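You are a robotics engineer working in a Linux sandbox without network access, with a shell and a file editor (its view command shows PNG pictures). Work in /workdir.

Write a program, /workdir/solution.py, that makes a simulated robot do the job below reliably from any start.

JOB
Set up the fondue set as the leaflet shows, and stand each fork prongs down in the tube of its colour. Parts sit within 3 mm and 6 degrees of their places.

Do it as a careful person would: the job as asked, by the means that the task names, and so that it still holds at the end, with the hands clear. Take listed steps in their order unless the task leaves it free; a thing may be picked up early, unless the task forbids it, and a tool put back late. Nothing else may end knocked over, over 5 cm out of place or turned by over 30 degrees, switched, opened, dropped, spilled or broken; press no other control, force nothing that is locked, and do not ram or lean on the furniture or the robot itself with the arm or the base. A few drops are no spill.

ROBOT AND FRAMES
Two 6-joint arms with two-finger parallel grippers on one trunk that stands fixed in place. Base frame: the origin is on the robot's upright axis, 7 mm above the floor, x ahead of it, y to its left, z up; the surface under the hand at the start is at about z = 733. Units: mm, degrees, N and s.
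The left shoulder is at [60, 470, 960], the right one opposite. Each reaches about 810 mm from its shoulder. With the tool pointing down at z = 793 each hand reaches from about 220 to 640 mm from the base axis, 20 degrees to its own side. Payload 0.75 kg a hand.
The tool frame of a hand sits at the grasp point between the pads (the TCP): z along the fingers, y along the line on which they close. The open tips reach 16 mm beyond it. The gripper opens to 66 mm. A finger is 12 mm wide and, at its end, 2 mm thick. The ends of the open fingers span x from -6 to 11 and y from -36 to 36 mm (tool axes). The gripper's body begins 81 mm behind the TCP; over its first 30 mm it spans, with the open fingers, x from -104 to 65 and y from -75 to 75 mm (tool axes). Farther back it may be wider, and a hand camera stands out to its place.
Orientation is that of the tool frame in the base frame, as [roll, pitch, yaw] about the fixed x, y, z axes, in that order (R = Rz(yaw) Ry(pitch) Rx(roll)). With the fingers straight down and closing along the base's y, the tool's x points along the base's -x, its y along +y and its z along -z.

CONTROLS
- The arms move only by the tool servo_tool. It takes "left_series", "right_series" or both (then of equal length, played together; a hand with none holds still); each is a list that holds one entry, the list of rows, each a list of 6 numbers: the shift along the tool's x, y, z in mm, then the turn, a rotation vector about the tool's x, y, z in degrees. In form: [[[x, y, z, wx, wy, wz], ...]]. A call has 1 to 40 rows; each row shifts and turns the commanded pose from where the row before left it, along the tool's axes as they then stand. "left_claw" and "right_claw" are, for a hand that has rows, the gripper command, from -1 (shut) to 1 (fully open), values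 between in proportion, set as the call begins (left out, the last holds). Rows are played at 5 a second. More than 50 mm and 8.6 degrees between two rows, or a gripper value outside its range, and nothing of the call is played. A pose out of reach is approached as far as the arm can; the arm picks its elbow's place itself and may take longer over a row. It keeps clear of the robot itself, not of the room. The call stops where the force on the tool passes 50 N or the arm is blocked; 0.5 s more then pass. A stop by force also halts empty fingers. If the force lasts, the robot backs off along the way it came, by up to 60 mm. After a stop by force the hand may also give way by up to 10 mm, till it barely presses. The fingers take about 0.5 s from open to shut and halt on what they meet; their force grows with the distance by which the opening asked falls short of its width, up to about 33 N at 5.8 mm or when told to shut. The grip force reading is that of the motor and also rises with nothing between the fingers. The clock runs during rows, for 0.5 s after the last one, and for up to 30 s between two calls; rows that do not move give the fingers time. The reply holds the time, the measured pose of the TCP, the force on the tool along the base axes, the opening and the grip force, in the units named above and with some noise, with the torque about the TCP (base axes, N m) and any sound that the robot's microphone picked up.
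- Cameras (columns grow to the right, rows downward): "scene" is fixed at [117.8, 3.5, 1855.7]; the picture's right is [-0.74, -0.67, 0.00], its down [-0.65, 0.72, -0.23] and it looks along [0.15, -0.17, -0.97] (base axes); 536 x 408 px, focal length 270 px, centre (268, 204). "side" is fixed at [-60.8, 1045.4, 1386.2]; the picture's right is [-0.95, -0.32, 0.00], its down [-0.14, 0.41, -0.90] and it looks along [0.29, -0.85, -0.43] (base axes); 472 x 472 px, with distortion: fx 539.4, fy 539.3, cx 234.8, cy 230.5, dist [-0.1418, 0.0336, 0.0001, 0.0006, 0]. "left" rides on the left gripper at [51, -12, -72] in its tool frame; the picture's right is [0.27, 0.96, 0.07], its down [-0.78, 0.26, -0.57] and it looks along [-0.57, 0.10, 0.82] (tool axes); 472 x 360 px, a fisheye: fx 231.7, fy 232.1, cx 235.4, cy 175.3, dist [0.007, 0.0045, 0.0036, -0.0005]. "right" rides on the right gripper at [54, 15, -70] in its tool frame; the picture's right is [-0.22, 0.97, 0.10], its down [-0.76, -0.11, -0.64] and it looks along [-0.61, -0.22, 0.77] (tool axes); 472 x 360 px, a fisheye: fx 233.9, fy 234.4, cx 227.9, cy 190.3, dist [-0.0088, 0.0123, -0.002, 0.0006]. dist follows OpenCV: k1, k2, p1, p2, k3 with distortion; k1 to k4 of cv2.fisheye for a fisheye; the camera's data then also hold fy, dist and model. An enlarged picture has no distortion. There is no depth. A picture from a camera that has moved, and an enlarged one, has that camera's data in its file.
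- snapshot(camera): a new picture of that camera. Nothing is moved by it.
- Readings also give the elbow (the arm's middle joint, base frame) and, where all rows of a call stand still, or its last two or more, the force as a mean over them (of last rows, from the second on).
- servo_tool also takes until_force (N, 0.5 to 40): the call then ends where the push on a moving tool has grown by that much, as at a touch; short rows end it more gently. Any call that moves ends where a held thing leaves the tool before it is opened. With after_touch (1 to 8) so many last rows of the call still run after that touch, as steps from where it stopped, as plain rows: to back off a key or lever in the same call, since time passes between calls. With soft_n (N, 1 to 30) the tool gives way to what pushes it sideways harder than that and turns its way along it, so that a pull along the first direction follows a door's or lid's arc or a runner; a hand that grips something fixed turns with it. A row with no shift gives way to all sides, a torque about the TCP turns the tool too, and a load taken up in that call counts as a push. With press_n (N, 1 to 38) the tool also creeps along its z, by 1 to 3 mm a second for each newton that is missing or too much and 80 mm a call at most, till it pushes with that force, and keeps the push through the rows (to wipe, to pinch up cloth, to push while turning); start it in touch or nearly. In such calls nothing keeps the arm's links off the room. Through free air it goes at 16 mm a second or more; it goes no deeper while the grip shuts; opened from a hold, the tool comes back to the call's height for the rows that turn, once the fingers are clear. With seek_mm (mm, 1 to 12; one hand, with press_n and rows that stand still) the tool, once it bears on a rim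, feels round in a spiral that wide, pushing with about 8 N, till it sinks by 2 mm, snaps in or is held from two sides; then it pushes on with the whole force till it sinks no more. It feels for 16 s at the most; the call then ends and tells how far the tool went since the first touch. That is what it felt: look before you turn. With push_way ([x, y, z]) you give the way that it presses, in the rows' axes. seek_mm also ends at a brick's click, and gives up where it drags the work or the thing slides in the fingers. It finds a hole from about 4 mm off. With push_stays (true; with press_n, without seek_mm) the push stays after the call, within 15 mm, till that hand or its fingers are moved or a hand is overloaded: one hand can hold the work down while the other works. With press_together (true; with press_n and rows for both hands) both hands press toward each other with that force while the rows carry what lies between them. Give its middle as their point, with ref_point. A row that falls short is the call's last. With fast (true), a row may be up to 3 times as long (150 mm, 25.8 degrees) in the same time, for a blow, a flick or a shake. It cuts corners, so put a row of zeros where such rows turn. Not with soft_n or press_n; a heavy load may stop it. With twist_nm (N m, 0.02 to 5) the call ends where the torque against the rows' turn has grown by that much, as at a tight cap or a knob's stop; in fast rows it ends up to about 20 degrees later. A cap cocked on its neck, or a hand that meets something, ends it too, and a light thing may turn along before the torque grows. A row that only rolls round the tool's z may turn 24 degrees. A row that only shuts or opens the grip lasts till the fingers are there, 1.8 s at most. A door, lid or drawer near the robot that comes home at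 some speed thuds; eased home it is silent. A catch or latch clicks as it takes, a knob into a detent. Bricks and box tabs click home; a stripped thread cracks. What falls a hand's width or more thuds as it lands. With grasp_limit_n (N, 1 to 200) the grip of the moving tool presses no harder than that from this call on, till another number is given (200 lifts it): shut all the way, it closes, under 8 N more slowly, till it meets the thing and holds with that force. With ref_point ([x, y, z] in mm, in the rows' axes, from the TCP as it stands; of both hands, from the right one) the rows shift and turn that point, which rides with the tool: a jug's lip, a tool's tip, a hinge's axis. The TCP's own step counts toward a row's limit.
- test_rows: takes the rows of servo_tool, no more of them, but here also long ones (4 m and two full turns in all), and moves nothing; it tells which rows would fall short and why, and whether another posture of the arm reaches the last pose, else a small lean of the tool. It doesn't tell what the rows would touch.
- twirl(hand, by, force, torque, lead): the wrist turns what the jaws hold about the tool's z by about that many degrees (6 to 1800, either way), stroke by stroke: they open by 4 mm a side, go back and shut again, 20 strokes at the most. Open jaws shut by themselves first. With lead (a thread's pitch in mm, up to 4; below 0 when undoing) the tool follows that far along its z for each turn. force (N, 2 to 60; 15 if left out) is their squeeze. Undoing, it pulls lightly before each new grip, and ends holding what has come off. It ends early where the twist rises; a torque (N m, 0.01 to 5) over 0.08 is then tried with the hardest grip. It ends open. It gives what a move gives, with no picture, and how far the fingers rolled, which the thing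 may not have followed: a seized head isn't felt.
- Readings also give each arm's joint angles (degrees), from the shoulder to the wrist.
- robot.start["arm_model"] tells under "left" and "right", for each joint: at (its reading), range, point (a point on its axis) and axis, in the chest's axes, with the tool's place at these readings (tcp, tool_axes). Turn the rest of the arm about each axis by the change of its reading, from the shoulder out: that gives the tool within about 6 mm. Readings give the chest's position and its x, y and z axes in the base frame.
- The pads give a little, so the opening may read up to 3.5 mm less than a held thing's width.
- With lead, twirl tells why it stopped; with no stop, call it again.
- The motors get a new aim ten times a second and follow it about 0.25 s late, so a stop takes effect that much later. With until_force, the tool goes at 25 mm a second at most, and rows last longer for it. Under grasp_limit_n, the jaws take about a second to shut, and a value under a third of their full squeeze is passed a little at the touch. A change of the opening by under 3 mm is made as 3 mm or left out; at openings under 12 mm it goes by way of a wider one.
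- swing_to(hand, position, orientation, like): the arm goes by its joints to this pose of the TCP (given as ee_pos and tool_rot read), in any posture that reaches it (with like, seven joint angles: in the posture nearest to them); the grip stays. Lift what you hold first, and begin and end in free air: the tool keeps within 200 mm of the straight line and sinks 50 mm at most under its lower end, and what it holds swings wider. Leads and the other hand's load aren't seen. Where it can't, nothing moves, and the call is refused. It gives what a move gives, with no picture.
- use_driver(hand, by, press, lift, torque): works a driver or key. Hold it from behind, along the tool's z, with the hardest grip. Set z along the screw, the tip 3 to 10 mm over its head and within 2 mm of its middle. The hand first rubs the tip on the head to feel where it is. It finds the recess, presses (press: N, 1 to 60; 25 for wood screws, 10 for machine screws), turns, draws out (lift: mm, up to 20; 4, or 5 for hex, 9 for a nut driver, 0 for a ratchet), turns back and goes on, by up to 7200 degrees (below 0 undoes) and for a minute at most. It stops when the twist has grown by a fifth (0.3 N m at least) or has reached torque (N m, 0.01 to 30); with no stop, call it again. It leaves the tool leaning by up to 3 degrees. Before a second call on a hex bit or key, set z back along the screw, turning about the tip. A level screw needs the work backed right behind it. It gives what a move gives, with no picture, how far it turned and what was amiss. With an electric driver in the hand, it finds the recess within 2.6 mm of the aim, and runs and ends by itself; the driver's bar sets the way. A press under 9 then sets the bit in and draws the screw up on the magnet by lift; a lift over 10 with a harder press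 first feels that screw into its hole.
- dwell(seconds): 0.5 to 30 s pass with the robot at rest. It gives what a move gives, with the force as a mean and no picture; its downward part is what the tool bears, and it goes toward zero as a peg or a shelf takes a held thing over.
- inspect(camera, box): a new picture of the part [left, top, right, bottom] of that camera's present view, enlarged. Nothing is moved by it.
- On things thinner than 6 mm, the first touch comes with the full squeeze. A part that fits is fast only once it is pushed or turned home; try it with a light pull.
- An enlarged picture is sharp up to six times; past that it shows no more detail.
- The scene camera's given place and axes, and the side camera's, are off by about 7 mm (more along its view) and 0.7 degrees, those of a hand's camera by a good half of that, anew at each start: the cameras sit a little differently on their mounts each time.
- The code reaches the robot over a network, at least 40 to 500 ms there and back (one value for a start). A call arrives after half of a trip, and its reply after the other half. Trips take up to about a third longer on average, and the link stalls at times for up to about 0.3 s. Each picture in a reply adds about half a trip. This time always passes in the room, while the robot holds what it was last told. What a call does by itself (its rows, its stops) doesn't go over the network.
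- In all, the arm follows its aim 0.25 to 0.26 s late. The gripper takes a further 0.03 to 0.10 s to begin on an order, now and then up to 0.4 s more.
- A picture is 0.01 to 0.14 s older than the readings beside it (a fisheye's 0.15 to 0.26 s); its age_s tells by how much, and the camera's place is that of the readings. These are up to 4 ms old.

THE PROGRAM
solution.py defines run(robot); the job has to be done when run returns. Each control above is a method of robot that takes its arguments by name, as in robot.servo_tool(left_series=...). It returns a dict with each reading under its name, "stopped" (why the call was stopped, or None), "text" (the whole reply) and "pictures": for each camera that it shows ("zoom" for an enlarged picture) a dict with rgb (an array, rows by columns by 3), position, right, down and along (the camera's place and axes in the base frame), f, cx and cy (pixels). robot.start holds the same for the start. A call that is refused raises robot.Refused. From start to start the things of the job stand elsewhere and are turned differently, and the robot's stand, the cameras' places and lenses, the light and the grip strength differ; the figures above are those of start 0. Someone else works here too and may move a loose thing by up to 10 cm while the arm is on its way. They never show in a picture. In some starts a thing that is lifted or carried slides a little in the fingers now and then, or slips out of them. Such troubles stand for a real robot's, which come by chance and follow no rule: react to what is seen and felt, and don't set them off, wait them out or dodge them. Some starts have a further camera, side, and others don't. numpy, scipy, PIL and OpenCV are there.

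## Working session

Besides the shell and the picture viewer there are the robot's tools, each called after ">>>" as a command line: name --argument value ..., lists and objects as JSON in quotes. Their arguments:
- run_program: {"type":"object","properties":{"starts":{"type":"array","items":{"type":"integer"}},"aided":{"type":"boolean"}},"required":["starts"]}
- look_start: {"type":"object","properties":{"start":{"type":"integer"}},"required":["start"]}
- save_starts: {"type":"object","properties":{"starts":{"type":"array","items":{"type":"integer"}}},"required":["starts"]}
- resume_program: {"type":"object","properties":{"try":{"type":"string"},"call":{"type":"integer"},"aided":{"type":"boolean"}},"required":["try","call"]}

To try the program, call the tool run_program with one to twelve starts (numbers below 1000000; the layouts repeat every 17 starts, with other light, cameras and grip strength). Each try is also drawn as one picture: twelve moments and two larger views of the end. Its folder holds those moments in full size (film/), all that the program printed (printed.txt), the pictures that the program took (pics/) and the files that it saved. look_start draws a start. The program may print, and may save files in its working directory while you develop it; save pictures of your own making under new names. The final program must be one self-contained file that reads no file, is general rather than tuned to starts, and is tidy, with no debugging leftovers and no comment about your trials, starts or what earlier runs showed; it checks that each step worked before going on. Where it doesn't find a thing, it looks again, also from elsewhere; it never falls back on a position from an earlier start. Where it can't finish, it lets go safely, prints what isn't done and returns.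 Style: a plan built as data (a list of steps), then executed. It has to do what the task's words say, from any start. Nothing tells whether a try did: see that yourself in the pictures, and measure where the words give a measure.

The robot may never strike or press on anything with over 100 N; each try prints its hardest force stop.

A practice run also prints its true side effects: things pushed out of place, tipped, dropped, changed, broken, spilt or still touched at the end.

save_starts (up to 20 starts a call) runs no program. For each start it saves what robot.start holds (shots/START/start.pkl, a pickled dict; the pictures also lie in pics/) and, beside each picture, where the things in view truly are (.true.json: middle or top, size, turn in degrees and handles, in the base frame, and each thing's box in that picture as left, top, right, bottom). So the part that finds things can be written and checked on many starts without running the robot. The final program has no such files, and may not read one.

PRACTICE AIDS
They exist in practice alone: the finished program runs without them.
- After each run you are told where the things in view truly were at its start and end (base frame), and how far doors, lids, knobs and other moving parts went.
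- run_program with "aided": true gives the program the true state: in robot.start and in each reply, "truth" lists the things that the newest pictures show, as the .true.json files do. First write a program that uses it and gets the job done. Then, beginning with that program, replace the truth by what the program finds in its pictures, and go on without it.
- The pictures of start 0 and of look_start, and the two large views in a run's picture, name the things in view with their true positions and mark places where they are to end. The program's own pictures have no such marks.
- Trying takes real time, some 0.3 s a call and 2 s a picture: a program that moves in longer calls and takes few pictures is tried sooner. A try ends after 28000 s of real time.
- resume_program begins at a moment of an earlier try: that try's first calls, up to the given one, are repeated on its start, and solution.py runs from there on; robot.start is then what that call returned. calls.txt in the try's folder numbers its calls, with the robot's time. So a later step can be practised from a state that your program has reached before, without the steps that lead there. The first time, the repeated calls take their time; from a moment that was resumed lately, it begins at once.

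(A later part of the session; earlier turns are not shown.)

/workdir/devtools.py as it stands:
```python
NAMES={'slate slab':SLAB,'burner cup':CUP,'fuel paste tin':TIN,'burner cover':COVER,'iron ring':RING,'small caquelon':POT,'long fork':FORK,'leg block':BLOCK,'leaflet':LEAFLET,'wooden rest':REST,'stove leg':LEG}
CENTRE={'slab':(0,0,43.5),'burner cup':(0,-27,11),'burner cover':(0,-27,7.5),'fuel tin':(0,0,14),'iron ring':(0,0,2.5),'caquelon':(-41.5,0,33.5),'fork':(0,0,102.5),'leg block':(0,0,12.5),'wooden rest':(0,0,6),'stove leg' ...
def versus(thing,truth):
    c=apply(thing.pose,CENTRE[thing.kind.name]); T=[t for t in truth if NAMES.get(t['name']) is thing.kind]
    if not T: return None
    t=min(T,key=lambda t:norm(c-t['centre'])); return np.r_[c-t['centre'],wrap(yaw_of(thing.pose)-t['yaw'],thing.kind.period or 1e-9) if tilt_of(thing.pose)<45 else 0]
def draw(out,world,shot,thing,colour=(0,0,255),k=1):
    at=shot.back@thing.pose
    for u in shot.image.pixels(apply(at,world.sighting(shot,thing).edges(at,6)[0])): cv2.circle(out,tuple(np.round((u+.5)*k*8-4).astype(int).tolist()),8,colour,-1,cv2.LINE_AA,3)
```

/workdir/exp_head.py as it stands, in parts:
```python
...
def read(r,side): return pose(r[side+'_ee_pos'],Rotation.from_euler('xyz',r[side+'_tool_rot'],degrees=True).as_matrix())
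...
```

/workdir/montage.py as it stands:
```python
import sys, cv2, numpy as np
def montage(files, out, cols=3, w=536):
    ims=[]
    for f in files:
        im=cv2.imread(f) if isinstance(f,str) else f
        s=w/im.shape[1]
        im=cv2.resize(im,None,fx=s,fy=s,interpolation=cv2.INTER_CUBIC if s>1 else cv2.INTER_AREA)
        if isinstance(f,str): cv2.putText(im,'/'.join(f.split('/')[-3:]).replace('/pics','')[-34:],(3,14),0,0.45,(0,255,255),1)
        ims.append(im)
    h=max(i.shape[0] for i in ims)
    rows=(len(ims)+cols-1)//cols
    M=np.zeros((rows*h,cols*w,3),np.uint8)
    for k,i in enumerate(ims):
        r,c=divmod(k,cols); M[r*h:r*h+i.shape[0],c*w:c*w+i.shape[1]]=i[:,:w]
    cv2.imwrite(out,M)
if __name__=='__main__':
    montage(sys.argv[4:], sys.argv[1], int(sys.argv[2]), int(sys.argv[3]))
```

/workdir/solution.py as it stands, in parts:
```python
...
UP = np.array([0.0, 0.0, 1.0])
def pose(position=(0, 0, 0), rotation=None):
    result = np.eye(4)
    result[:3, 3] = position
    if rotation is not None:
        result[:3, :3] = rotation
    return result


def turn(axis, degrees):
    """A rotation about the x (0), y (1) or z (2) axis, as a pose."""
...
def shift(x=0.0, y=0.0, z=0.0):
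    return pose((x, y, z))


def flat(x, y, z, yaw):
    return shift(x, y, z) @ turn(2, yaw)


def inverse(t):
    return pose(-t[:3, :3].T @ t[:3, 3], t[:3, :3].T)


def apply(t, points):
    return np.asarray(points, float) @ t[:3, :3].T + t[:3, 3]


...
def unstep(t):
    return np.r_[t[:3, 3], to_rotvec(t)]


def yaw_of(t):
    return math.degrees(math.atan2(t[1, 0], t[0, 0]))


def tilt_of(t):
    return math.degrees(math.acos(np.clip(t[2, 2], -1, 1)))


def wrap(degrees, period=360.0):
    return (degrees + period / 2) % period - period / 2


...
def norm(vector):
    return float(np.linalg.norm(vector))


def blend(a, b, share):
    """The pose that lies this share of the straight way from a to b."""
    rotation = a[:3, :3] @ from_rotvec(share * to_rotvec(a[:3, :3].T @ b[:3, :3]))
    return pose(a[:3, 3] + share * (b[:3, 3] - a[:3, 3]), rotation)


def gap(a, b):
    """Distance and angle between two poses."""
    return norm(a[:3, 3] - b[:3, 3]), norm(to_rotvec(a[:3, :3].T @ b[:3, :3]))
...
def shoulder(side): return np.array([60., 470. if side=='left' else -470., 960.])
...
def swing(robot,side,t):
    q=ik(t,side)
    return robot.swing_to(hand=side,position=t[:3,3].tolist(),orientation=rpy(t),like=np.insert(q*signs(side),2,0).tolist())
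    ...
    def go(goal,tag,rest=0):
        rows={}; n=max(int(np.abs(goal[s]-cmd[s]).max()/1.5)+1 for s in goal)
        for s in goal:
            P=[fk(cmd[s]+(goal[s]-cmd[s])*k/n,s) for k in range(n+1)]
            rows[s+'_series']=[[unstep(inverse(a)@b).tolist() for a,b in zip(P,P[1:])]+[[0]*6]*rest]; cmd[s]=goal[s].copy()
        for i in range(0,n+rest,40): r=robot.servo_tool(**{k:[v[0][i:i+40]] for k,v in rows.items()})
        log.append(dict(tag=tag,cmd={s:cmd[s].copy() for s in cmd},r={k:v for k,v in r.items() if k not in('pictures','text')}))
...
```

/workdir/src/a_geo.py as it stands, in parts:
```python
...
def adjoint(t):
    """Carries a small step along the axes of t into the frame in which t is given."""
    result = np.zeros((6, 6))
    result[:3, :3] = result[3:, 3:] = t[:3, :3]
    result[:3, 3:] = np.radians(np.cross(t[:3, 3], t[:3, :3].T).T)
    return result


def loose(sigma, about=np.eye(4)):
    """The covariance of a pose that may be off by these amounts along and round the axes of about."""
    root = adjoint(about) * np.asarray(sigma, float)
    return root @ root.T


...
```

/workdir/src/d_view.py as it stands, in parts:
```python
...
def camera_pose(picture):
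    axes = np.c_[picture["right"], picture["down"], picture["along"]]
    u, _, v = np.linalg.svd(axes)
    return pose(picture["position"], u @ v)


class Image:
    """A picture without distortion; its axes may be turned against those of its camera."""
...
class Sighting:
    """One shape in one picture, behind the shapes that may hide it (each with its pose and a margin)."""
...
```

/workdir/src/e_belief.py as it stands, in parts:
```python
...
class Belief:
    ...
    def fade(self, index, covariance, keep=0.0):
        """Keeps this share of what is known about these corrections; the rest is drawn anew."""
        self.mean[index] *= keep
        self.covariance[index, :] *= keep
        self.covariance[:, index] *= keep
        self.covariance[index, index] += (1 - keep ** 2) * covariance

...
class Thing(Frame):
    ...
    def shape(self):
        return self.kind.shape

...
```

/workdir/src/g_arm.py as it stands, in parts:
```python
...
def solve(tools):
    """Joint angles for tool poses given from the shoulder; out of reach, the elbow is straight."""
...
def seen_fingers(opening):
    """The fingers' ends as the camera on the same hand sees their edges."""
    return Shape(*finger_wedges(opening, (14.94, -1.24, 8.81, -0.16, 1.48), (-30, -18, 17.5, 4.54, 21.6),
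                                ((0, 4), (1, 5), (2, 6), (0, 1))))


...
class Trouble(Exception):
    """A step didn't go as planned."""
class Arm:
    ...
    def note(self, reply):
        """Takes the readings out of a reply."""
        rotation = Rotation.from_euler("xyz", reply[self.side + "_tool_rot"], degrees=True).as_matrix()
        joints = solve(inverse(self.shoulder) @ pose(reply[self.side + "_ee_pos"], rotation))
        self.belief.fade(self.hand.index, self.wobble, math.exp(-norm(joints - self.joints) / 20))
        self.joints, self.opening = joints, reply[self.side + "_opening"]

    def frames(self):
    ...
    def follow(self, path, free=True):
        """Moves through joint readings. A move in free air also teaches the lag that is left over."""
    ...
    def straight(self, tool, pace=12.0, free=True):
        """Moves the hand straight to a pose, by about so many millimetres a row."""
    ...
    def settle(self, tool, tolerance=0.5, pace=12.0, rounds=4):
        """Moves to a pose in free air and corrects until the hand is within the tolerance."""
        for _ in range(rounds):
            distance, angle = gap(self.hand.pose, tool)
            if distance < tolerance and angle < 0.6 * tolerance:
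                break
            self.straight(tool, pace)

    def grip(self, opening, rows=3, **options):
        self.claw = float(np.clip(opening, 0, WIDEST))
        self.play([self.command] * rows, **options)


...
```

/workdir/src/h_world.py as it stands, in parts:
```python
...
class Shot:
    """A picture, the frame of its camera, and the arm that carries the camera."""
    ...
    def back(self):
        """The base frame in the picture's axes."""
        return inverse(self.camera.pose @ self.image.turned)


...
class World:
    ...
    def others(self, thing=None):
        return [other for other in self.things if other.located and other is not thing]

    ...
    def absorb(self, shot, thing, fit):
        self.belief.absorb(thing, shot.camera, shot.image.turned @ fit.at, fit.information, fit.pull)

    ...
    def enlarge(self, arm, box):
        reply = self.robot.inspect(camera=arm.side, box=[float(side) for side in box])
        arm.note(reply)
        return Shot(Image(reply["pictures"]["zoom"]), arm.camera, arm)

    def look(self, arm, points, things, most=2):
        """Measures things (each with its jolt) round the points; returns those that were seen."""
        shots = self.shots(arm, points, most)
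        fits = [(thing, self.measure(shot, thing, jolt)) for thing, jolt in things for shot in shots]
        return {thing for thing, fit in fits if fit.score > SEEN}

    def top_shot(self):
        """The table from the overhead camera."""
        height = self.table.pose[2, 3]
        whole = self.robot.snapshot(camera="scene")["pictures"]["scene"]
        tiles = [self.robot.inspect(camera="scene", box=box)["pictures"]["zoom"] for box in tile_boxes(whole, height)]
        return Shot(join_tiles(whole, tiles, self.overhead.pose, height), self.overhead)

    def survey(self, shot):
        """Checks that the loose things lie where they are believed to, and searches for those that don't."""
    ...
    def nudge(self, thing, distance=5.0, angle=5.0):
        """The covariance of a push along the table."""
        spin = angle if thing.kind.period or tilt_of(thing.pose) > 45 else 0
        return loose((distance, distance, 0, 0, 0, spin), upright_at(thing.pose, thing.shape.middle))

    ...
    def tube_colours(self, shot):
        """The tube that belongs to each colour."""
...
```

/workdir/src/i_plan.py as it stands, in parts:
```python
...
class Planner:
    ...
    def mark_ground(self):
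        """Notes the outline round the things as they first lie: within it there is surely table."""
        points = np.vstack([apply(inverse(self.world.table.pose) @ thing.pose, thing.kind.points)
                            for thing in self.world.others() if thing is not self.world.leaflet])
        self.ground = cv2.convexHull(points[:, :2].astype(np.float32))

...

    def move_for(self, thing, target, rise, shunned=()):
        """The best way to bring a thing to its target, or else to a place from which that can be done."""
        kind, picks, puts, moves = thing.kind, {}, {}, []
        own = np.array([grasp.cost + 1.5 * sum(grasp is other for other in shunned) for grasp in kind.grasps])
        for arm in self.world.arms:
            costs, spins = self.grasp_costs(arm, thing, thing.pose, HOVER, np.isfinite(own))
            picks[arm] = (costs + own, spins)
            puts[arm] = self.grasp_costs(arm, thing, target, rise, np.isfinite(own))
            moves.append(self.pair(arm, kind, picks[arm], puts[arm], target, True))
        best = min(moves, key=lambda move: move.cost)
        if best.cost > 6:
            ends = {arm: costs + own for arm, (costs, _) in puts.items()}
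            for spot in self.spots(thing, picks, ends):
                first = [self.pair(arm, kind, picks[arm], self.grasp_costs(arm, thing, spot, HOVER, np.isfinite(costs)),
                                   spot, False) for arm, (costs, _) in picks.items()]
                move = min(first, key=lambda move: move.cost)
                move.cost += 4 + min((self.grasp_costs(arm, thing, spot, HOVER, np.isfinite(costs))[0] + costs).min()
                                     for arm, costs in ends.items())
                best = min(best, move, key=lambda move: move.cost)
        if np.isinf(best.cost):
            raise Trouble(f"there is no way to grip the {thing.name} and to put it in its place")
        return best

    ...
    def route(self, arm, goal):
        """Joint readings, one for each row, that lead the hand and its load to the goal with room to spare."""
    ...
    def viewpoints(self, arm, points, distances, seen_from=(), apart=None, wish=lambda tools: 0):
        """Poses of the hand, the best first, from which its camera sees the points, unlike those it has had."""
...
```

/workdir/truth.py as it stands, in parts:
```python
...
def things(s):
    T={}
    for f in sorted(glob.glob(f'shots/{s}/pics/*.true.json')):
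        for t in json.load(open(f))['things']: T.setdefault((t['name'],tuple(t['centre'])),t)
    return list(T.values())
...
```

```bash
cd /workdir && cat > src/j_work.py <<'EOF'


# ---------------------------------------------------------------------------
# Skills: calibrating, picking, placing and checking
# ---------------------------------------------------------------------------

@dataclass
class Step:
    """One part and its place: a point of the thing that takes it, and a turn against the slab."""
    text: str
    parts: list             # any loose one of these serves
    onto: Thing
    place: np.ndarray
    depth: float            # how far the part sinks into, or over, what takes it


class Worker:
    def __init__(self, robot):
        self.robot, self.world = robot, World(robot)
        self.planner = Planner(self.world)

    @staticmethod
    def parking(arm):
        return flat(230, 680 * arm.sign, 1080, 50 * arm.sign) @ turn(1, 180)

    def travel(self, arm, tool):
        arm.follow(self.planner.route(arm, tool))

    def park(self, *arms):
        for arm in arms:
            if not arm.parked:
                self.travel(arm, self.parking(arm))
                arm.parked = True

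    def other(self, arm):
        return next(other for other in self.world.arms if other is not arm)

    def begin(self):
        """Moves the arms out of the overhead camera's view and finds the things."""
        for arm in self.world.arms:
            arm.swing(self.parking(arm))
            arm.parked = True
        shot = self.world.top_shot()
        self.world.survey(shot)
        self.planner.mark_ground()
        return shot

    def calibrate(self, arm):
        """Learns how the camera sits from the fingers, and the errors of the joints from views of the slab."""
        world, seen_from = self.world, []
        points = apply(world.slab.pose, SLAB.points)
        self.park(self.other(arm))
        for number in range(3):
            views = self.planner.viewpoints(arm, points[::20], (170, 230, 300), seen_from, world.slab)
            self.travel(arm, views[0])
            seen_from.append(arm.joints)
            if number == 0:
                self.find_mount(arm)
            world.look(arm, points, [(world.slab, None)], 1)

    def find_mount(self, arm):
        shot = self.world.enlarge(arm, np.add([-110, -110, 110, 110], [236, 180] * 2))
        sighting = Sighting(shot.image, seen_fingers(arm.opening))
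        fit = sighting.fit(shot.back @ arm.hand.pose, self.world.belief.doubt(arm.hand, arm.camera))
        if fit.score > SEEN:
            self.world.absorb(shot, arm.hand, fit)
        return fit

    def near(self, thing, point, reach=110):
        points = apply(thing.pose, thing.kind.points)
        return points[np.linalg.norm(points - point, axis=1) < reach]

    def pick(self, thing, move):
        world, arm, grasp = self.world, move.arm, move.grasp

        def above(height):
            return shift(z=height) @ thing.pose @ move.spin @ grasp.at

        self.park(self.other(arm))
        arm.claw = grasp.opening
        self.travel(arm, above(HOVER))
        for height in (HOVER, 10):
            if height < HOVER:
                arm.settle(above(height), 1.5, rounds=2)
            watched = [(thing.parent, world.nudge(thing.parent))] if thing.parent is world.block else []
            if thing not in world.look(arm, self.near(thing, above(0)[:3, 3]), watched + [(thing, world.nudge(thing))]):
                raise Trouble(f"the {thing.name} isn't where it was")
        arm.settle(above(3), 0.8, 5, 2)
        arm.settle(above(0), 0.6, 5, 2)
        arm.grip(0)
        if not -4.5 < arm.opening - grasp.width < 3:
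            raise Trouble(f"the fingers didn't close on the {thing.name}")
        local = inverse(arm.hand.pose) @ thing.pose @ move.spin
        doubt = adjoint(inverse(move.spin)) @ world.belief.doubt(thing, arm.hand) @ adjoint(inverse(move.spin)).T
        local[1, 3] -= (local @ grasp.at)[1, 3]
        thing.put(arm.hand, local, doubt + loose((0.4, 0.6, 0.4, 1, 0.5, 1), grasp.at @ shift(z=10)))
        arm.held, arm.mass, thing.seated = thing, thing.kind.mass, False
        residue = arm.residue
        arm.straight(shift(z=HOVER) @ arm.hand.pose, 8)
        self.weigh(arm, residue)
        self.look_in_hand(arm)

    @staticmethod
    def weigh(arm, residue):
        """Puts what lifting has added to the lag down to the load's mass."""
        before, arm.mass = arm.lag(arm.joints, arm.slack), arm.mass + 1
        slope = arm.lag(arm.joints, arm.slack) - before
        arm.mass = max(arm.mass - 1 + slope @ (arm.residue - residue) / (slope @ slope + 4), 0)
        arm.residue = arm.command - arm.joints - arm.lag(arm.joints, arm.slack)

    @staticmethod
    def slide(arm):
        """The covariance of a slide in the fingers."""
        return loose((3, 0.4, 3, 3, 5, 1.5), inverse(arm.held.local) @ shift(z=10))

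    def look_in_hand(self, arm):
        thing = arm.held
        if thing not in self.world.look(arm, self.near(thing, arm.hand.pose[:3, 3]), [(thing, self.slide(arm))]):
            raise Trouble(f"the {thing.name} doesn't sit in the hand as it should")

    def put(self, arm, target, depth, onto=()):
        """Brings the held thing down to a place, given by a function as the belief improves, and lets go."""
        world, thing = self.world, arm.held

        def above(height):
            return shift(z=height) @ target() @ inverse(thing.local)

        self.travel(arm, above(depth + 25))
        for height in (depth + 14, depth + 4) if onto else (8,):
            arm.settle(above(height), 1.5, rounds=2)
            points = self.near(thing, arm.hand.pose[:3, 3], 160)
            world.look(arm, np.vstack([points, points - (height + 10) * UP]) if onto else points,
                       [(other, world.nudge(other, 2, 1)) for other in onto] + [(thing, self.slide(arm))])
        arm.settle(above(depth + 2), 0.5, 5)
        height = depth + 2
        while height > 0:
            height = max(height - (8 if height > depth else 15), 0)
            arm.straight(above(height), 4, free=False)
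            if (thing.pose - target())[2, 3] > height + 3.5:
                raise Trouble(f"the {thing.name} doesn't go into its place")
        mass, arm.mass = arm.mass, 0.0
        arm.straight(above(-1.5), 4, free=False)
        self.let_go(arm, onto[-1] if onto else world.table)

    def let_go(self, arm, onto):
        thing = arm.held
        place = thing.pose
        arm.held, arm.mass = None, 0.0
        arm.grip(min(arm.opening + 14, WIDEST))
        spin = 2 if thing.kind.period else 0
        thing.put(onto, inverse(onto.pose) @ place, loose((1, 1, 1, 1, 1, spin)))
        arm.straight(shift(z=HOVER) @ arm.hand.pose, 10)

    def target_of(self, step):
        return pose((step.onto.pose @ step.place)[:3, 3], (self.world.slab.pose @ step.place)[:3, :3])

    def install(self, step):
        world = self.world
        thing = next(part for part in step.parts if not part.seated)
        while True:
            move = self.planner.move_for(thing, self.target_of(step), step.depth + 25)
            self.pick(thing, move)
            if move.final:
                break
            self.put(move.arm, lambda: move.target, 0)
            world.look(move.arm, self.near(thing, move.arm.hand.pose[:3, 3]), [(thing, world.nudge(thing))])
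        spin = min(thing.kind.turns, key=lambda spin: gap(self.target_of(step) @ spin, move.target)[1])
        self.put(move.arm, lambda: self.target_of(step) @ spin, step.depth, list(dict.fromkeys([world.slab, step.onto])))
        thing.seated = True
        world.look(move.arm, self.near(thing, move.arm.hand.pose[:3, 3], 200), [(world.slab, None), (thing, world.nudge(thing))])
EOF
cat > src/k_main.py <<'EOF'


# ---------------------------------------------------------------------------
# The plan, and carrying it out
# ---------------------------------------------------------------------------

def make_plan(world, tubes):
    """The steps of the leaflet. Sockets and tubes are filled from the far side to the near one."""
    def farness(place):
        return -norm((world.slab.pose @ place)[:2, 3] - world.arms[0].shoulder[:2, 3])

    return [
        Step("set the burner cup in its seat", [world.cup], world.slab, SEAT @ turn(2, -15), 8),
        Step("put the fuel tin in the cup", [world.tin], world.cup, shift(z=2), 20),
        Step("put the cover on the burner", [world.cover], world.cup, flat(0, 0, 22, 15), 8),
        *[Step("stand a leg in a socket", world.legs, world.slab, socket, 25) for socket in sorted(SOCKETS, key=farness)],
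        Step("set the iron ring on the legs", [world.ring], world.slab, SEAT @ shift(z=80), 9),
        Step("set the caquelon on the ring", [world.pot], world.ring, shift(z=5), 5),
        *[Step(f"stand the {fork.name} in its tube", [fork], world.slab, tubes[fork.colour], 72)
          for fork in sorted(world.forks, key=lambda fork: farness(tubes[fork.colour]))],
    ]


def run(robot):
    worker = Worker(robot)
    shot = worker.begin()
    for arm in worker.world.arms[::-1]:
        worker.calibrate(arm)
    for step in make_plan(worker.world, worker.world.tube_colours(shot)):
        worker.install(step)
    worker.park(*worker.world.arms)
EOF
cat > dev_tail.py <<'EOF'

# ======== dev instrumentation ========
import time, traceback, pickle, os
np.set_printoptions(precision=1,suppress=True,linewidth=200)
LOG=open('log.txt','w'); G={'truth':[], 'n':0,'clock':0,'t0':time.time(),'call':0,'shots':[]}
def log(*a): print('%5.0f #%d'%(G['clock'],G['call']),*a,file=LOG,flush=True)
class Spy:
    def __init__(s,r): s.r=r; s.start=r.start; s.Refused=r.Refused
    def __getattr__(s,n):
        def f(**k):
            r=getattr(s.r,n)(**k); G['call']+=1; G['clock']=r.get('clock',G['clock']); G['reply']=r
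            if r.get('truth'): G['truth']=r['truth']
            if r.get('stopped'): log('STOPPED',r['stopped'],'|',r['text'][:200])
            for line in r.get('text','').split('\n'):
                if any(w in line.lower() for w in('sound','thud','click','heard')): log('SOUND',line[:150])
            return r
        return f
def wrapm(cls,name,after=None,before=None):
    old=getattr(cls,name)
    def new(*a,**k):
        if before: before(*a,**k)
        r=old(*a,**k)
        if after: after(r,*a,**k)
        return r
    setattr(cls,name,staticmethod(new) if isinstance(cls.__dict__[name],staticmethod) else new)
def sd(w,a,b): return np.sqrt(np.diag(w.belief.doubt(a,b)))
def _pre(w,shot,thing,jolt=None): G['pre']=shot.back@thing.pose
def _meas(fit,w,shot,thing,jolt=None):
    if not hasattr(shot,'n'): G['n']+=1; shot.n=G['n']; shot.out=np.ascontiguousarray((255*(shot.image.rgb[...,::-1]/255.)**.7).astype('u1'))
    if not shot.arm and fit.score>SEEN: return
    c=shift(*thing.shape.middle); d=unstep(inverse(G['pre']@c)@fit.at@c)
    log('   pic',shot.n,thing.name,'score %.2f len %d'%(fit.score,fit.length),'d',d,'' if fit.score>SEEN else 'MISS')
    if fit.length>0:
        draw(shot.out,w,shot,thing,(0,0,255) if fit.score>SEEN else (255,0,255)); cv2.imwrite('o%03d.jpg'%shot.n,shot.out,[1,85])
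    if KEEP and shot.arm: G['shots'].append(dict(n=shot.n,name=thing.name,kind=thing.kind.name,pic=dict(rgb=shot.image.rgb,f=shot.image.f,cx=shot.image.centre[0]+.5,cy=shot.image.centre[1]+.5),at=shot.back@thing.pose,pre=G['pre'],score=fit.score,hand=shot.back@shot.arm.hand.pose,opening=shot.arm.opening,held=shot.arm.held is thing,table=shot.back@w.table.pose,others=[(t.kind.name,shot.back@t.pose) for t in w.others(thing)]))
KEEP=False
wrapm(World,'measure',_meas,_pre)
def true_rel(w,thing):
    """truth of a thing (nearest of its kind) relative to the true slab, next to the belief"""
    T=G['truth']; sl=[t for t in T if t['name']=='slate slab']; c=apply(thing.pose,CENTRE[thing.kind.name]); C=[t for t in T if NAMES.get(t['name']) is thing.kind]
    if sl: G['slab']=flat(*sl[0]['centre'],sl[0]['yaw'])@shift(z=-43.5)
    if not C or 'slab' not in G: return ''
    t=min(C,key=lambda t:norm(c-t['centre'])); rel=apply(inverse(G['slab']),t['centre'])
    return 'true %s yaw %.0f tilt %s belief-true %s'%(rel,wrap(t['yaw']-yaw_of(G['slab'])),t['tilt'],apply(inverse(w.slab.pose),c)-rel)
def _look(r,w,arm,points,things,most=2):
    if things: log('  ',things[-1][0].name,'tilt %.1f'%tilt_of(things[-1][0].pose),true_rel(w,things[-1][0]))
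wrapm(World,'look',_look)
wrapm(World,'find',lambda r,w,sh,se,th:log('find',th.name,r,th.pose[:3,3] if r else ''))
wrapm(Worker,'find_mount',lambda f,k,arm:log('mount %.2f'%f.score,k.world.belief.mean[arm.camera.index]))
wrapm(Worker,'calibrate',lambda r,k,arm:log('calib',arm.side,'off',k.world.belief.mean[arm.offsets],'base',k.world.belief.mean[arm.base.index],'cam',k.world.belief.mean[arm.camera.index],'sd',sd(k.world,arm.hand,k.world.slab)))
wrapm(Planner,'move_for',lambda m,p,th,*a,**k:log('MOVE',th.name,m.arm.side,'cost %.1f'%m.cost,'grasp',[g is m.grasp for g in th.kind.grasps].index(True),'final' if m.final else m.target[:3,3],'real %.0f'%(time.time()-G['t0'])))
def _str(r,arm,tool,pace=12,free=True): log('     straight','' if free else 'contact','err',arm.hand.pose[:3,3]-tool[:3,3],'%.1f'%gap(arm.hand.pose,tool)[1],'res',arm.residue,'open',arm.opening)
wrapm(Arm,'straight',_str)
wrapm(Arm,'grip',lambda r,arm,o,*a,**k:log('   grip',o,'->',arm.opening,G['reply'][arm.side+'_grip_force']))
wrapm(Worker,'weigh',lambda r,arm,res:log('   mass %.2f'%arm.mass))
wrapm(Worker,'travel',lambda r,k,arm,tool:log('   travel',arm.side,'err',arm.hand.pose[:3,3]-tool[:3,3],'q',np.round(arm.joints).astype(int),'open',arm.opening))
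_init=Trouble.__init__
def _ti(s,*a): log('TROUBLE',*a); _init(s,*a)
Trouble.__init__=_ti
_run=run
def run(robot):
    try: (experiment if 'experiment' in globals() else _run)(Spy(robot))
    except Exception: log(traceback.format_exc()); print(traceback.format_exc()[-600:])
    log('END real %.0f'%(time.time()-G['t0']))
    if KEEP: pickle.dump(G['shots'],open('shots.pkl','wb'))
EOF
cat > build.sh <<'EOF'
#!/bin/bash
# build.sh            -> final program;  build.sh dev [extra.py] -> instrumented
cd /workdir
cat src/*.py > solution.py
if [ "$1" = dev ]; then cat devtools.py dev_tail.py $2 >> solution.py; fi
python3 -m py_compile solution.py && wc -l solution.py
EOF
chmod +x build.sh; echo "KEEP=True" > x_keep.py; ./build.sh dev x_keep.py
```

```text
1765 solution.py
```

>>> run_program --starts '[4]' --aided true

```text
start 4: the program ran to its end; ended at 28 s after 14 calls; force stops 0; side effects: none; picture: runs/010_start4/film.png
truly, at the start (base frame, mm): slate slab middle [515.0, -206.0, 775.0], turned -113.0 degrees; burner cup middle [333.0, -193.0, 742.0], turned 149.0 degrees; fuel paste tin middle [317.0, -329.0, 745.0], turned 64.0 degrees; burner cover middle [349.0, -19.0, 739.0], turned -15.0 degrees; stove leg middle [300.0, -448.0, 781.0], turned -49.0 degrees; stove leg middle [292.0, -489.0, 781.0], turned -78.0 degrees; stove leg middle [285.0, -531.0, 781.0], turned -134.0 degrees; iron ring middle [561.0, 109.0, 746.0], turned 67.0 degrees; small caquelon middle [488.0, -586.0, 765.0], turned 29.0 degrees; long fork middle [483.0, 188.0, 737.0], turned -111.0 degrees; long fork middle [442.0, 163.0, 737.0], turned -110.0 degrees; long fork middle [382.0, 157.0, 737.0], turned -104.0 degrees; long fork middle [331.0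, 144.0, 737.0], turned -100.0 degrees; leg block middle [292.0, -489.0, 744.0], turned -100.0 degrees; wooden rest middle [562.0, 105.0, 737.0], turned -124.0 degrees; leaflet middle [805.0, -291.0, 864.0], turned -102.0 degrees
truly, at the end (base frame, mm): slate slab middle [515.0, -206.0, 775.0], turned -113.0 degrees; burner cup middle [333.0, -193.0, 742.0], turned 149.0 degrees; fuel paste tin middle [317.0, -329.0, 745.0], turned 64.0 degrees; burner cover middle [349.0, -19.0, 739.0], turned -15.0 degrees; stove leg middle [300.0, -448.0, 781.0], turned -49.0 degrees; stove leg middle [292.0, -489.0, 781.0], turned -78.0 degrees; stove leg middle [285.0, -531.0, 781.0], turned -134.0 degrees; iron ring middle [561.0, 109.0, 746.0], turned 67.0 degrees; small caquelon middle [488.0, -586.0, 765.0], turned 29.0 degrees; long fork middle [483.0, 188.0, 737.0], turned -111.0 degrees; long fork middle [442.0, 163.0, 737.0], turned -110.0 degrees; long fork middle [382.0, 157.0, 737.0], turned -104.0 degrees; long fork middle [331.0, 144.0, 737.0], turned -100.0 degrees; wooden rest middle [562.0, 105.0, 737.0], turned -124.0 degrees; leg block middle [292.0, -489.0, 744.0], turned -100.0 degrees; leaflet middle [805.0, -291.0, 864.0], turned -102.0 degrees
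"solution.py", line 1547, in calibrate
    self.find_mount(arm)
    ~~~~~~~~~~~~~~~^^^^^
  File "solution.py", line 1721, in new
    r=old(*a,**k)
  File "solution.py", line 1551, in find_mount
    shot = self.world.enlarge(arm, np.add([-110, -110, 110, 110], [236, 180] * 2))
  File "solution.py", line 1166, in enlarge
    arm.note(reply)
    ~~~~~~~~^^^^^^^
  File "solution.py", line 953, in note
    rotation = Rotation.from_euler("xyz", reply[self.side + "_tool_rot"], degrees=True).as_matrix()
                                          ~~~~~^^^^^^^^^^^^^^^^^^^^^^^^^
KeyError: 'left_tool_rot'
```

```bash
cd /workdir && python3 - <<'EOF'
p='src/h_world.py'; s=open(p).read()
s=s.replace('''        reply = self.robot.inspect(camera=arm.side, box=[float(side) for side in box])
        arm.note(reply)
        return Shot(Image(reply["pictures"]["zoom"]), arm.camera, arm)
''','''        picture = self.robot.inspect(camera=arm.side, box=[float(side) for side in box])["pictures"]["zoom"]
        arm.note_tool(camera_pose(picture) @ inverse(arm.camera.nominal))
        return Shot(Image(picture), arm.camera, arm)
''')
open(p,'w').write(s)
p='src/g_arm.py'; s=open(p).read()
s=s.replace('''        joints = solve(inverse(self.shoulder) @ pose(reply[self.side + "_ee_pos"], rotation))
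        self.belief.fade(self.hand.index, self.wobble, math.exp(-norm(joints - self.joints) / 20))
        self.joints, self.opening = joints, reply[self.side + "_opening"]
''','''        self.note_tool(pose(reply[self.side + "_ee_pos"], rotation))
        self.opening = reply[self.side + "_opening"]

    def note_tool(self, tool):
        joints = solve(inverse(self.shoulder) @ tool)
        self.belief.fade(self.hand.index, self.wobble, math.exp(-norm(joints - self.joints) / 20))
        self.joints = joints
''')
open(p,'w').write(s)
EOF
./build.sh dev x_keep.py; cat runs/010_start4/log.txt | head -30
```

```text
1769 solution.py
    5 #12 find slab True [ 516.  -213.8  735.2]
    5 #12 find leaflet True [ 712.9 -277.1  737. ]
    5 #12 find caquelon True [ 516.6 -550.4  734.4]
    5 #12 find iron ring True [564.3 115.5 746.4]
    5 #12 find wooden rest True [564.  106.9 734.5]
    5 #12 find leg block True [ 280.  -484.7  733.9]
    5 #12 find burner cover True [349.7   9.2 734. ]
    5 #12 find burner cup True [ 309.3 -212.9  733.9]
    5 #12 find fuel tin True [ 304.8 -324.9  733.8]
    5 #12 find red fork True [399.1  74.2 739.7]
    5 #12 find yellow fork True [305.5  53.3 739.6]
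    5 #12 find green fork True [347.8  68.7 739.4]
    5 #12 find blue fork True [437.1 103.8 739.3]
   28 #13    travel left err [ 1.4 -1.2 -1.3] q [-49  51  61 -57  30 -48] open 66.0
   28 #14 Traceback (most recent call last):
  File "solution.py", line 1761, in run
    try: (experiment if 'experiment' in globals() else _run)(Spy(robot))
         ~~~~~~~~~~~~~~~~~~~~~~~~~~~~~~~~~~~~~~~~~~~~~~~~~~~^^^^^^^^^^^^
  File "solution.py", line 1687, in run
    worker.calibrate(arm)
    ~~~~~~~~~~~~~~~~^^^^^
  File "solution.py", line 1721, in new
    r=old(*a,**k)
  File "solution.py", line 1547, in calibrate
    self.find_mount(arm)
    ~~~~~~~~~~~~~~~^^^^^
  File "solution.py", line 1721, in new
    r=old(*a,**k)
  File "solution.py", line 1551, in find_mount
    shot = self.world.enlarge(arm, np.add([-110, -110, 110, 110], [236, 180] * 2))
```

>>> run_program --starts '[4]' --aided true

```text
start 4: the program ran to its end; ended at 95 s after 51 calls; force stops 0; side effects: fondue burner is still touched; picture: runs/011_start4/film.png
truly, at the start (base frame, mm): slate slab middle [515.0, -206.0, 775.0], turned -113.0 degrees; burner cup middle [333.0, -193.0, 742.0], turned 149.0 degrees; fuel paste tin middle [317.0, -329.0, 745.0], turned 64.0 degrees; burner cover middle [349.0, -19.0, 739.0], turned -15.0 degrees; stove leg middle [300.0, -448.0, 781.0], turned -49.0 degrees; stove leg middle [292.0, -489.0, 781.0], turned -78.0 degrees; stove leg middle [285.0, -531.0, 781.0], turned -134.0 degrees; iron ring middle [561.0, 109.0, 746.0], turned 67.0 degrees; small caquelon middle [488.0, -586.0, 765.0], turned 29.0 degrees; long fork middle [483.0, 188.0, 737.0], turned -111.0 degrees; long fork middle [442.0, 163.0, 737.0], turned -110.0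 degrees; long fork middle [382.0, 157.0, 737.0], turned -104.0 degrees; long fork middle [331.0, 144.0, 737.0], turned -100.0 degrees; leg block middle [292.0, -489.0, 744.0], turned -100.0 degrees; wooden rest middle [562.0, 105.0, 737.0], turned -124.0 degrees; leaflet middle [805.0, -291.0, 864.0], turned -102.0 degrees
truly, at the end (base frame, mm): slate slab middle [515.0, -206.0, 775.0], turned -113.0 degrees; burner cup middle [511.0, -147.0, 762.0], turned -128.0 degrees; fuel paste tin middle [317.0, -329.0, 745.0], turned 64.0 degrees; burner cover middle [349.0, -19.0, 739.0], turned -15.0 degrees; stove leg middle [300.0, -448.0, 781.0], turned -49.0 degrees; stove leg middle [292.0, -489.0, 781.0], turned -78.0 degrees; stove leg middle [285.0, -531.0, 781.0], turned -134.0 degrees; iron ring middle [561.0, 109.0, 746.0], turned 67.0 degrees; small caquelon middle [488.0, -586.0, 765.0], turned 29.0 degrees; long fork middle [483.0, 188.0, 737.0], turned -111.0 degrees; long fork middle [442.0, 163.0, 737.0], turned -110.0 degrees; long fork middle [382.0, 157.0, 737.0], turned -104.0 degrees; long fork middle [331.0, 144.0, 737.0], turned -100.0 degrees; wooden rest middle [562.0, 105.0, 737.0], turned -124.0 degrees; leaflet middle [805.0, -291.0, 864.0], turned -102.0 degrees; leg block middle [292.0, -489.0, 744.0], turned -100.0 degrees
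~~~~~~~~~~~~~~~~~~~~~~~~~~~~~~~~~~~~~~~~~~~~~~~~~~~^^^^^^^^^^^^
  File "solution.py", line 1693, in run
    worker.install(step)
    ~~~~~~~~~~~~~~^^^^^^
  File "solution.py", line 1661, in install
    self.put(move.arm, lambda: self.target_of(step) @ spin, step.depth, list(dict.fromkeys([world.slab, step.onto])))
    ~~~~~~~~^^^^^^^^^^^^^^^^^^^^^^^^^^^^^^^^^^^^^^^^^^^^^^^^^^^^^^^^^^^^^^^^^^^^^^^^^^^^^^^^^^^^^^^^^^^^^^^^^^^^^^^^^
  File "solution.py", line 1633, in put
    raise Trouble(f"the {thing.name} doesn't go into its place")
<run_path>.Trouble: the burner cup doesn't go into its place
```

```bash
cd /workdir && tail -n +14 runs/011_start4/log.txt | head -75 | cut -c1-170; python3 montage.py v/m.png 5 400 runs/011_start4/o0*.jpg
```

```text
   28 #13    travel left err [ 1.3 -1.6 -1.4] q [-49  52  60 -57  30 -48] open 66.0
   28 #14 mount 0.80 [ 2.5  0.4  1.  -0.2  0.1 -0.2]
   28 #15    pic 2 slab score 0.62 len 2933 d [-10.5  18.2   2.6  -2.1  -3.7   4.2] 
   28 #15    slab tilt 0.7 true [ 0.   0.  43.5] yaw 0 tilt 0 belief-true [-0.  0.  0.]
   34 #16    travel left err [ 0.1  3.3 -3.3] q [-65  46  52  19  47   2] open 66.0
   34 #17    pic 3 slab score 0.61 len 2814 d [-8.2  3.7  0.2  0.3  0.5  1.1] 
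   34 #17    slab tilt 0.6 true [ 0.   0.  43.5] yaw 0 tilt 0 belief-true [-0.  0.  0.]
   39 #18    travel left err [-1.3 -0.8  2.1] q [-44  54  58 -63  33 115] open 66.0
   39 #19    pic 4 slab score 0.60 len 2223 d [ 1.2  0.3  1.1  0.1 -0.5 -0. ] 
   39 #19    slab tilt 0.6 true [ 0.   0.  43.5] yaw 0 tilt 0 belief-true [-0.  0. -0.]
   39 #19 calib left off [-1.5  0.3  0.2  3.1  0.   1.8] base [-2.7  1.6  1.   0.2  0.  -0. ] cam [ 2.8  0.8  1.1  0.1  0.  -0.2] sd [0.1 0.1 0.2 0.1 0.1 0.1]
   46 #20    travel left err [ 0.2  1.  -0.6] q [ 52 -17 104  -3  92  -1] open 66.0
   51 #21    travel right err [ 0.5 -3.1  0.7] q [  0  16 113  50  55 -31] open 66.0
   51 #22 mount 0.75 [-1.7  2.3 -2.4 -0.1 -0.1  0.3]
   51 #23    pic 5 slab score 0.61 len 2811 d [-1.9 -9.5 -2.2 -3.7 -2.3  1. ] 
   51 #23    slab tilt 0.5 true [ 0.   0.  43.5] yaw 0 tilt 0 belief-true [-0. -0.  0.]
   56 #24    travel right err [-1.5 -0.4 -3.3] q [ 55  42  67 -38  93  45] open 66.0
   56 #25    pic 6 slab score 0.60 len 2438 d [ 0.6  0.6 -2.1  0.7 -0.1  0.2] 
   56 #25    slab tilt 0.3 true [ 0.   0.  43.5] yaw 0 tilt 0 belief-true [-0.  0.  0.]
   60 #26    travel right err [ 1.2  1.3 -0.8] q [ 52   8 129 -69  37 110] open 66.0
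   60 #27    pic 7 slab score 0.58 len 2483 d [-0.2 -0.6 -0.5 -0.1  0.1  0.3] 
   60 #27    slab tilt 0.3 true [ 0.   0.  43.5] yaw 0 tilt 0 belief-true [-0.  0.  0.]
   60 #27 calib right off [-0.9 -0.2  0.1  3.2 -2.6 -5.3] base [-11.1   0.6  -0.7   0.3   0.4  -0. ] cam [-1.2  2.3 -2.4 -0.1 -0.4  0.3] sd [0.1 0.1 0.2 0.1 0.1 0.1]
   60 #27 MOVE burner cup right cost 1.0 grasp 5 final real 51
   65 #28    travel right err [1.4 1.6 2.8] q [48 36 89 -6 67 -5] open 25.9
   65 #29    pic 8 burner cup score 0.81 len 388 d [ 0.8 -0.4  0.4 -0.1 -0.1  0.1] 
   65 #29    burner cup tilt 0.0 true [  59.1 -172.6   10.5] yaw -98 tilt 0 belief-true [-1.   1.   0.4]
   67 #30      straight  err [ 0.8 -1.   0.8] 0.4 res [ 0.2  0.4  0.  -0.2 -0.   0.2] open 25.9
   68 #31      straight  err [-1.2 -1.3 -3.8] 0.5 res [ 0.2 -0.1 -0.  -0.1  0.   0.2] open 25.9
   68 #32    pic 9 burner cup score 0.80 len 328 d [ 0.5 -0.1  0.1  0.2  0.1 -0. ] 
   68 #32    burner cup tilt 0.1 true [  59.1 -172.6   10.5] yaw -98 tilt 0 belief-true [-1.   1.   0.3]
   70 #33      straight  err [1.5 0.9 2.8] 0.1 res [ 0.2  0.   0.5  0.  -0.6  0.2] open 25.9
   71 #34      straight  err [0.6 0.6 0. ] 0.2 res [ 0.1 -0.   0.6  0.1 -0.4  0.1] open 25.9
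   72 #35      straight  err [-0.7 -0.7  0.7] 0.2 res [ 0.1  0.3  0.1  0.3 -0.1 -0. ] open 25.9
   74 #36      straight  err [-0.6  0.6 -0.7] 0.4 res [ 0.1  0.3 -0.  -0.2  0.2  0.4] open 25.9
   75 #37    grip 0 -> 11.3 32.0
   78 #38      straight  err [-0.2 -1.4 -0.9] 0.7 res [ 0.3  0.   0.2 -0.1 -0.4  0.2] open 11.3
   78 #38    mass 0.02
   78 #39    pic 10 burner cup score 0.77 len 284 d [-0.6  0.   0.2  0.4  0.2  0.6] 
   78 #39    burner cup tilt 1.1 true [  60.1 -172.2   55.5] yaw -98 tilt 1 belief-true [-0.9  0.5 -0.1]
   83 #40    travel right err [-1.8  0.4  2.1] q [ 44  49  63 -14  70 -89] open 11.3
   84 #41      straight  err [0.6 1.3 0.1] 0.3 res [-0.   0.3 -0.2 -0.   0.3 -0.2] open 11.3
   84 #42    pic 11 slab score 0.62 len 265 d [-0.8  0.   0.4  0.  -0.  -0. ] 
   84 #42    pic 11 burner cup score 0.77 len 291 d [ 0.  -0.  -0.   0.  -0.  -0.1] 
   84 #42    burner cup tilt 0.5 true [-52.7 -26.7  47.5] yaw -15 tilt 0 belief-true [-0.   0.2  0.3]
   86 #43      straight  err [ 0.3 -0.4  1.9] 0.4 res [ 0.   0.6 -0.4  0.1  0.4  0.1] open 11.3
   87 #44      straight  err [ 0.5 -0.2 -1.1] 0.3 res [ 0.1  0.3 -0.1 -0.   0.1  0.4] open 11.3
   87 #45    pic 12 slab score 0.64 len 266 d [-0.   0.2  0.2  0.  -0.1  0.1] 
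   87 #45    pic 12 burner cup score 0.74 len 290 d [ 0.  -0.  -0.  -0.   0.1 -0. ] 
   87 #45    burner cup tilt 0.5 true [-51.4 -27.3  36.5] yaw -15 tilt 1 belief-true [-0.   1.2  0.2]
   88 #46      straight  err [-1.6 -0.6 -2.7] 0.6 res [ 0.  -0.1  0.1 -0.1 -0.3  0.3] open 11.3
   90 #47      straight  err [-0.9 -1.2 -3. ] 0.6 res [ 0.  -0.5  0.3 -0.1 -0.7  0.1] open 11.3
   91 #48      straight  err [ 0.5 -0.   0.8] 0.2 res [ 0.1 -0.4  0.3 -0.1 -0.7  0.4] open 11.3
   92 #49      straight  err [1.3 0.6 0.9] 0.5 res [ 0.1 -0.4  0.4 -0.1 -0.4  0.1] open 11.3
   94 #50      straight contact err [1.1 0.4 2.9] 0.8 res [ 0.1 -0.4  0.4 -0.1 -0.4  0.1] open 11.3
   95 #51      straight contact err [0.9 0.9 4.2] 0.6 res [ 0.1 -0.4  0.4 -0.1 -0.4  0.1] open 11.3
   95 #51 TROUBLE the burner cup doesn't go into its place
   95 #51 Traceback (most recent call last):
  File "solution.py", line 1765, in run
    try: (experiment if 'experiment' in globals() else _run)(Spy(robot))
         ~~~~~~~~~~~~~~~~~~~~~~~~~~~~~~~~~~~~~~~~~~~~~~~~~~~^^^^^^^^^^^^
  File "solution.py", line 1693, in run
    worker.install(step)
    ~~~~~~~~~~~~~~^^^^^^
  File "solution.py", line 1661, in install
    self.put(move.arm, lambda: self.target_of(step) @ spin, step.depth, list(dict.fromkeys([world.slab, step.onto])))
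    ~~~~~~~~^^^^^^^^^^^^^^^^^^^^^^^^^^^^^^^^^^^^^^^^^^^^^^^^^^^^^^^^^^^^^^^^^^^^^^^^^^^^^^^^^^^^^^^^^^^^^^^^^^^^^^^^^
  File "solution.py", line 1633, in put
    raise Trouble(f"the {thing.name} doesn't go into its place")
<run_path>.Trouble: the burner cup doesn't go into its place

   95 #51 END real 80
```

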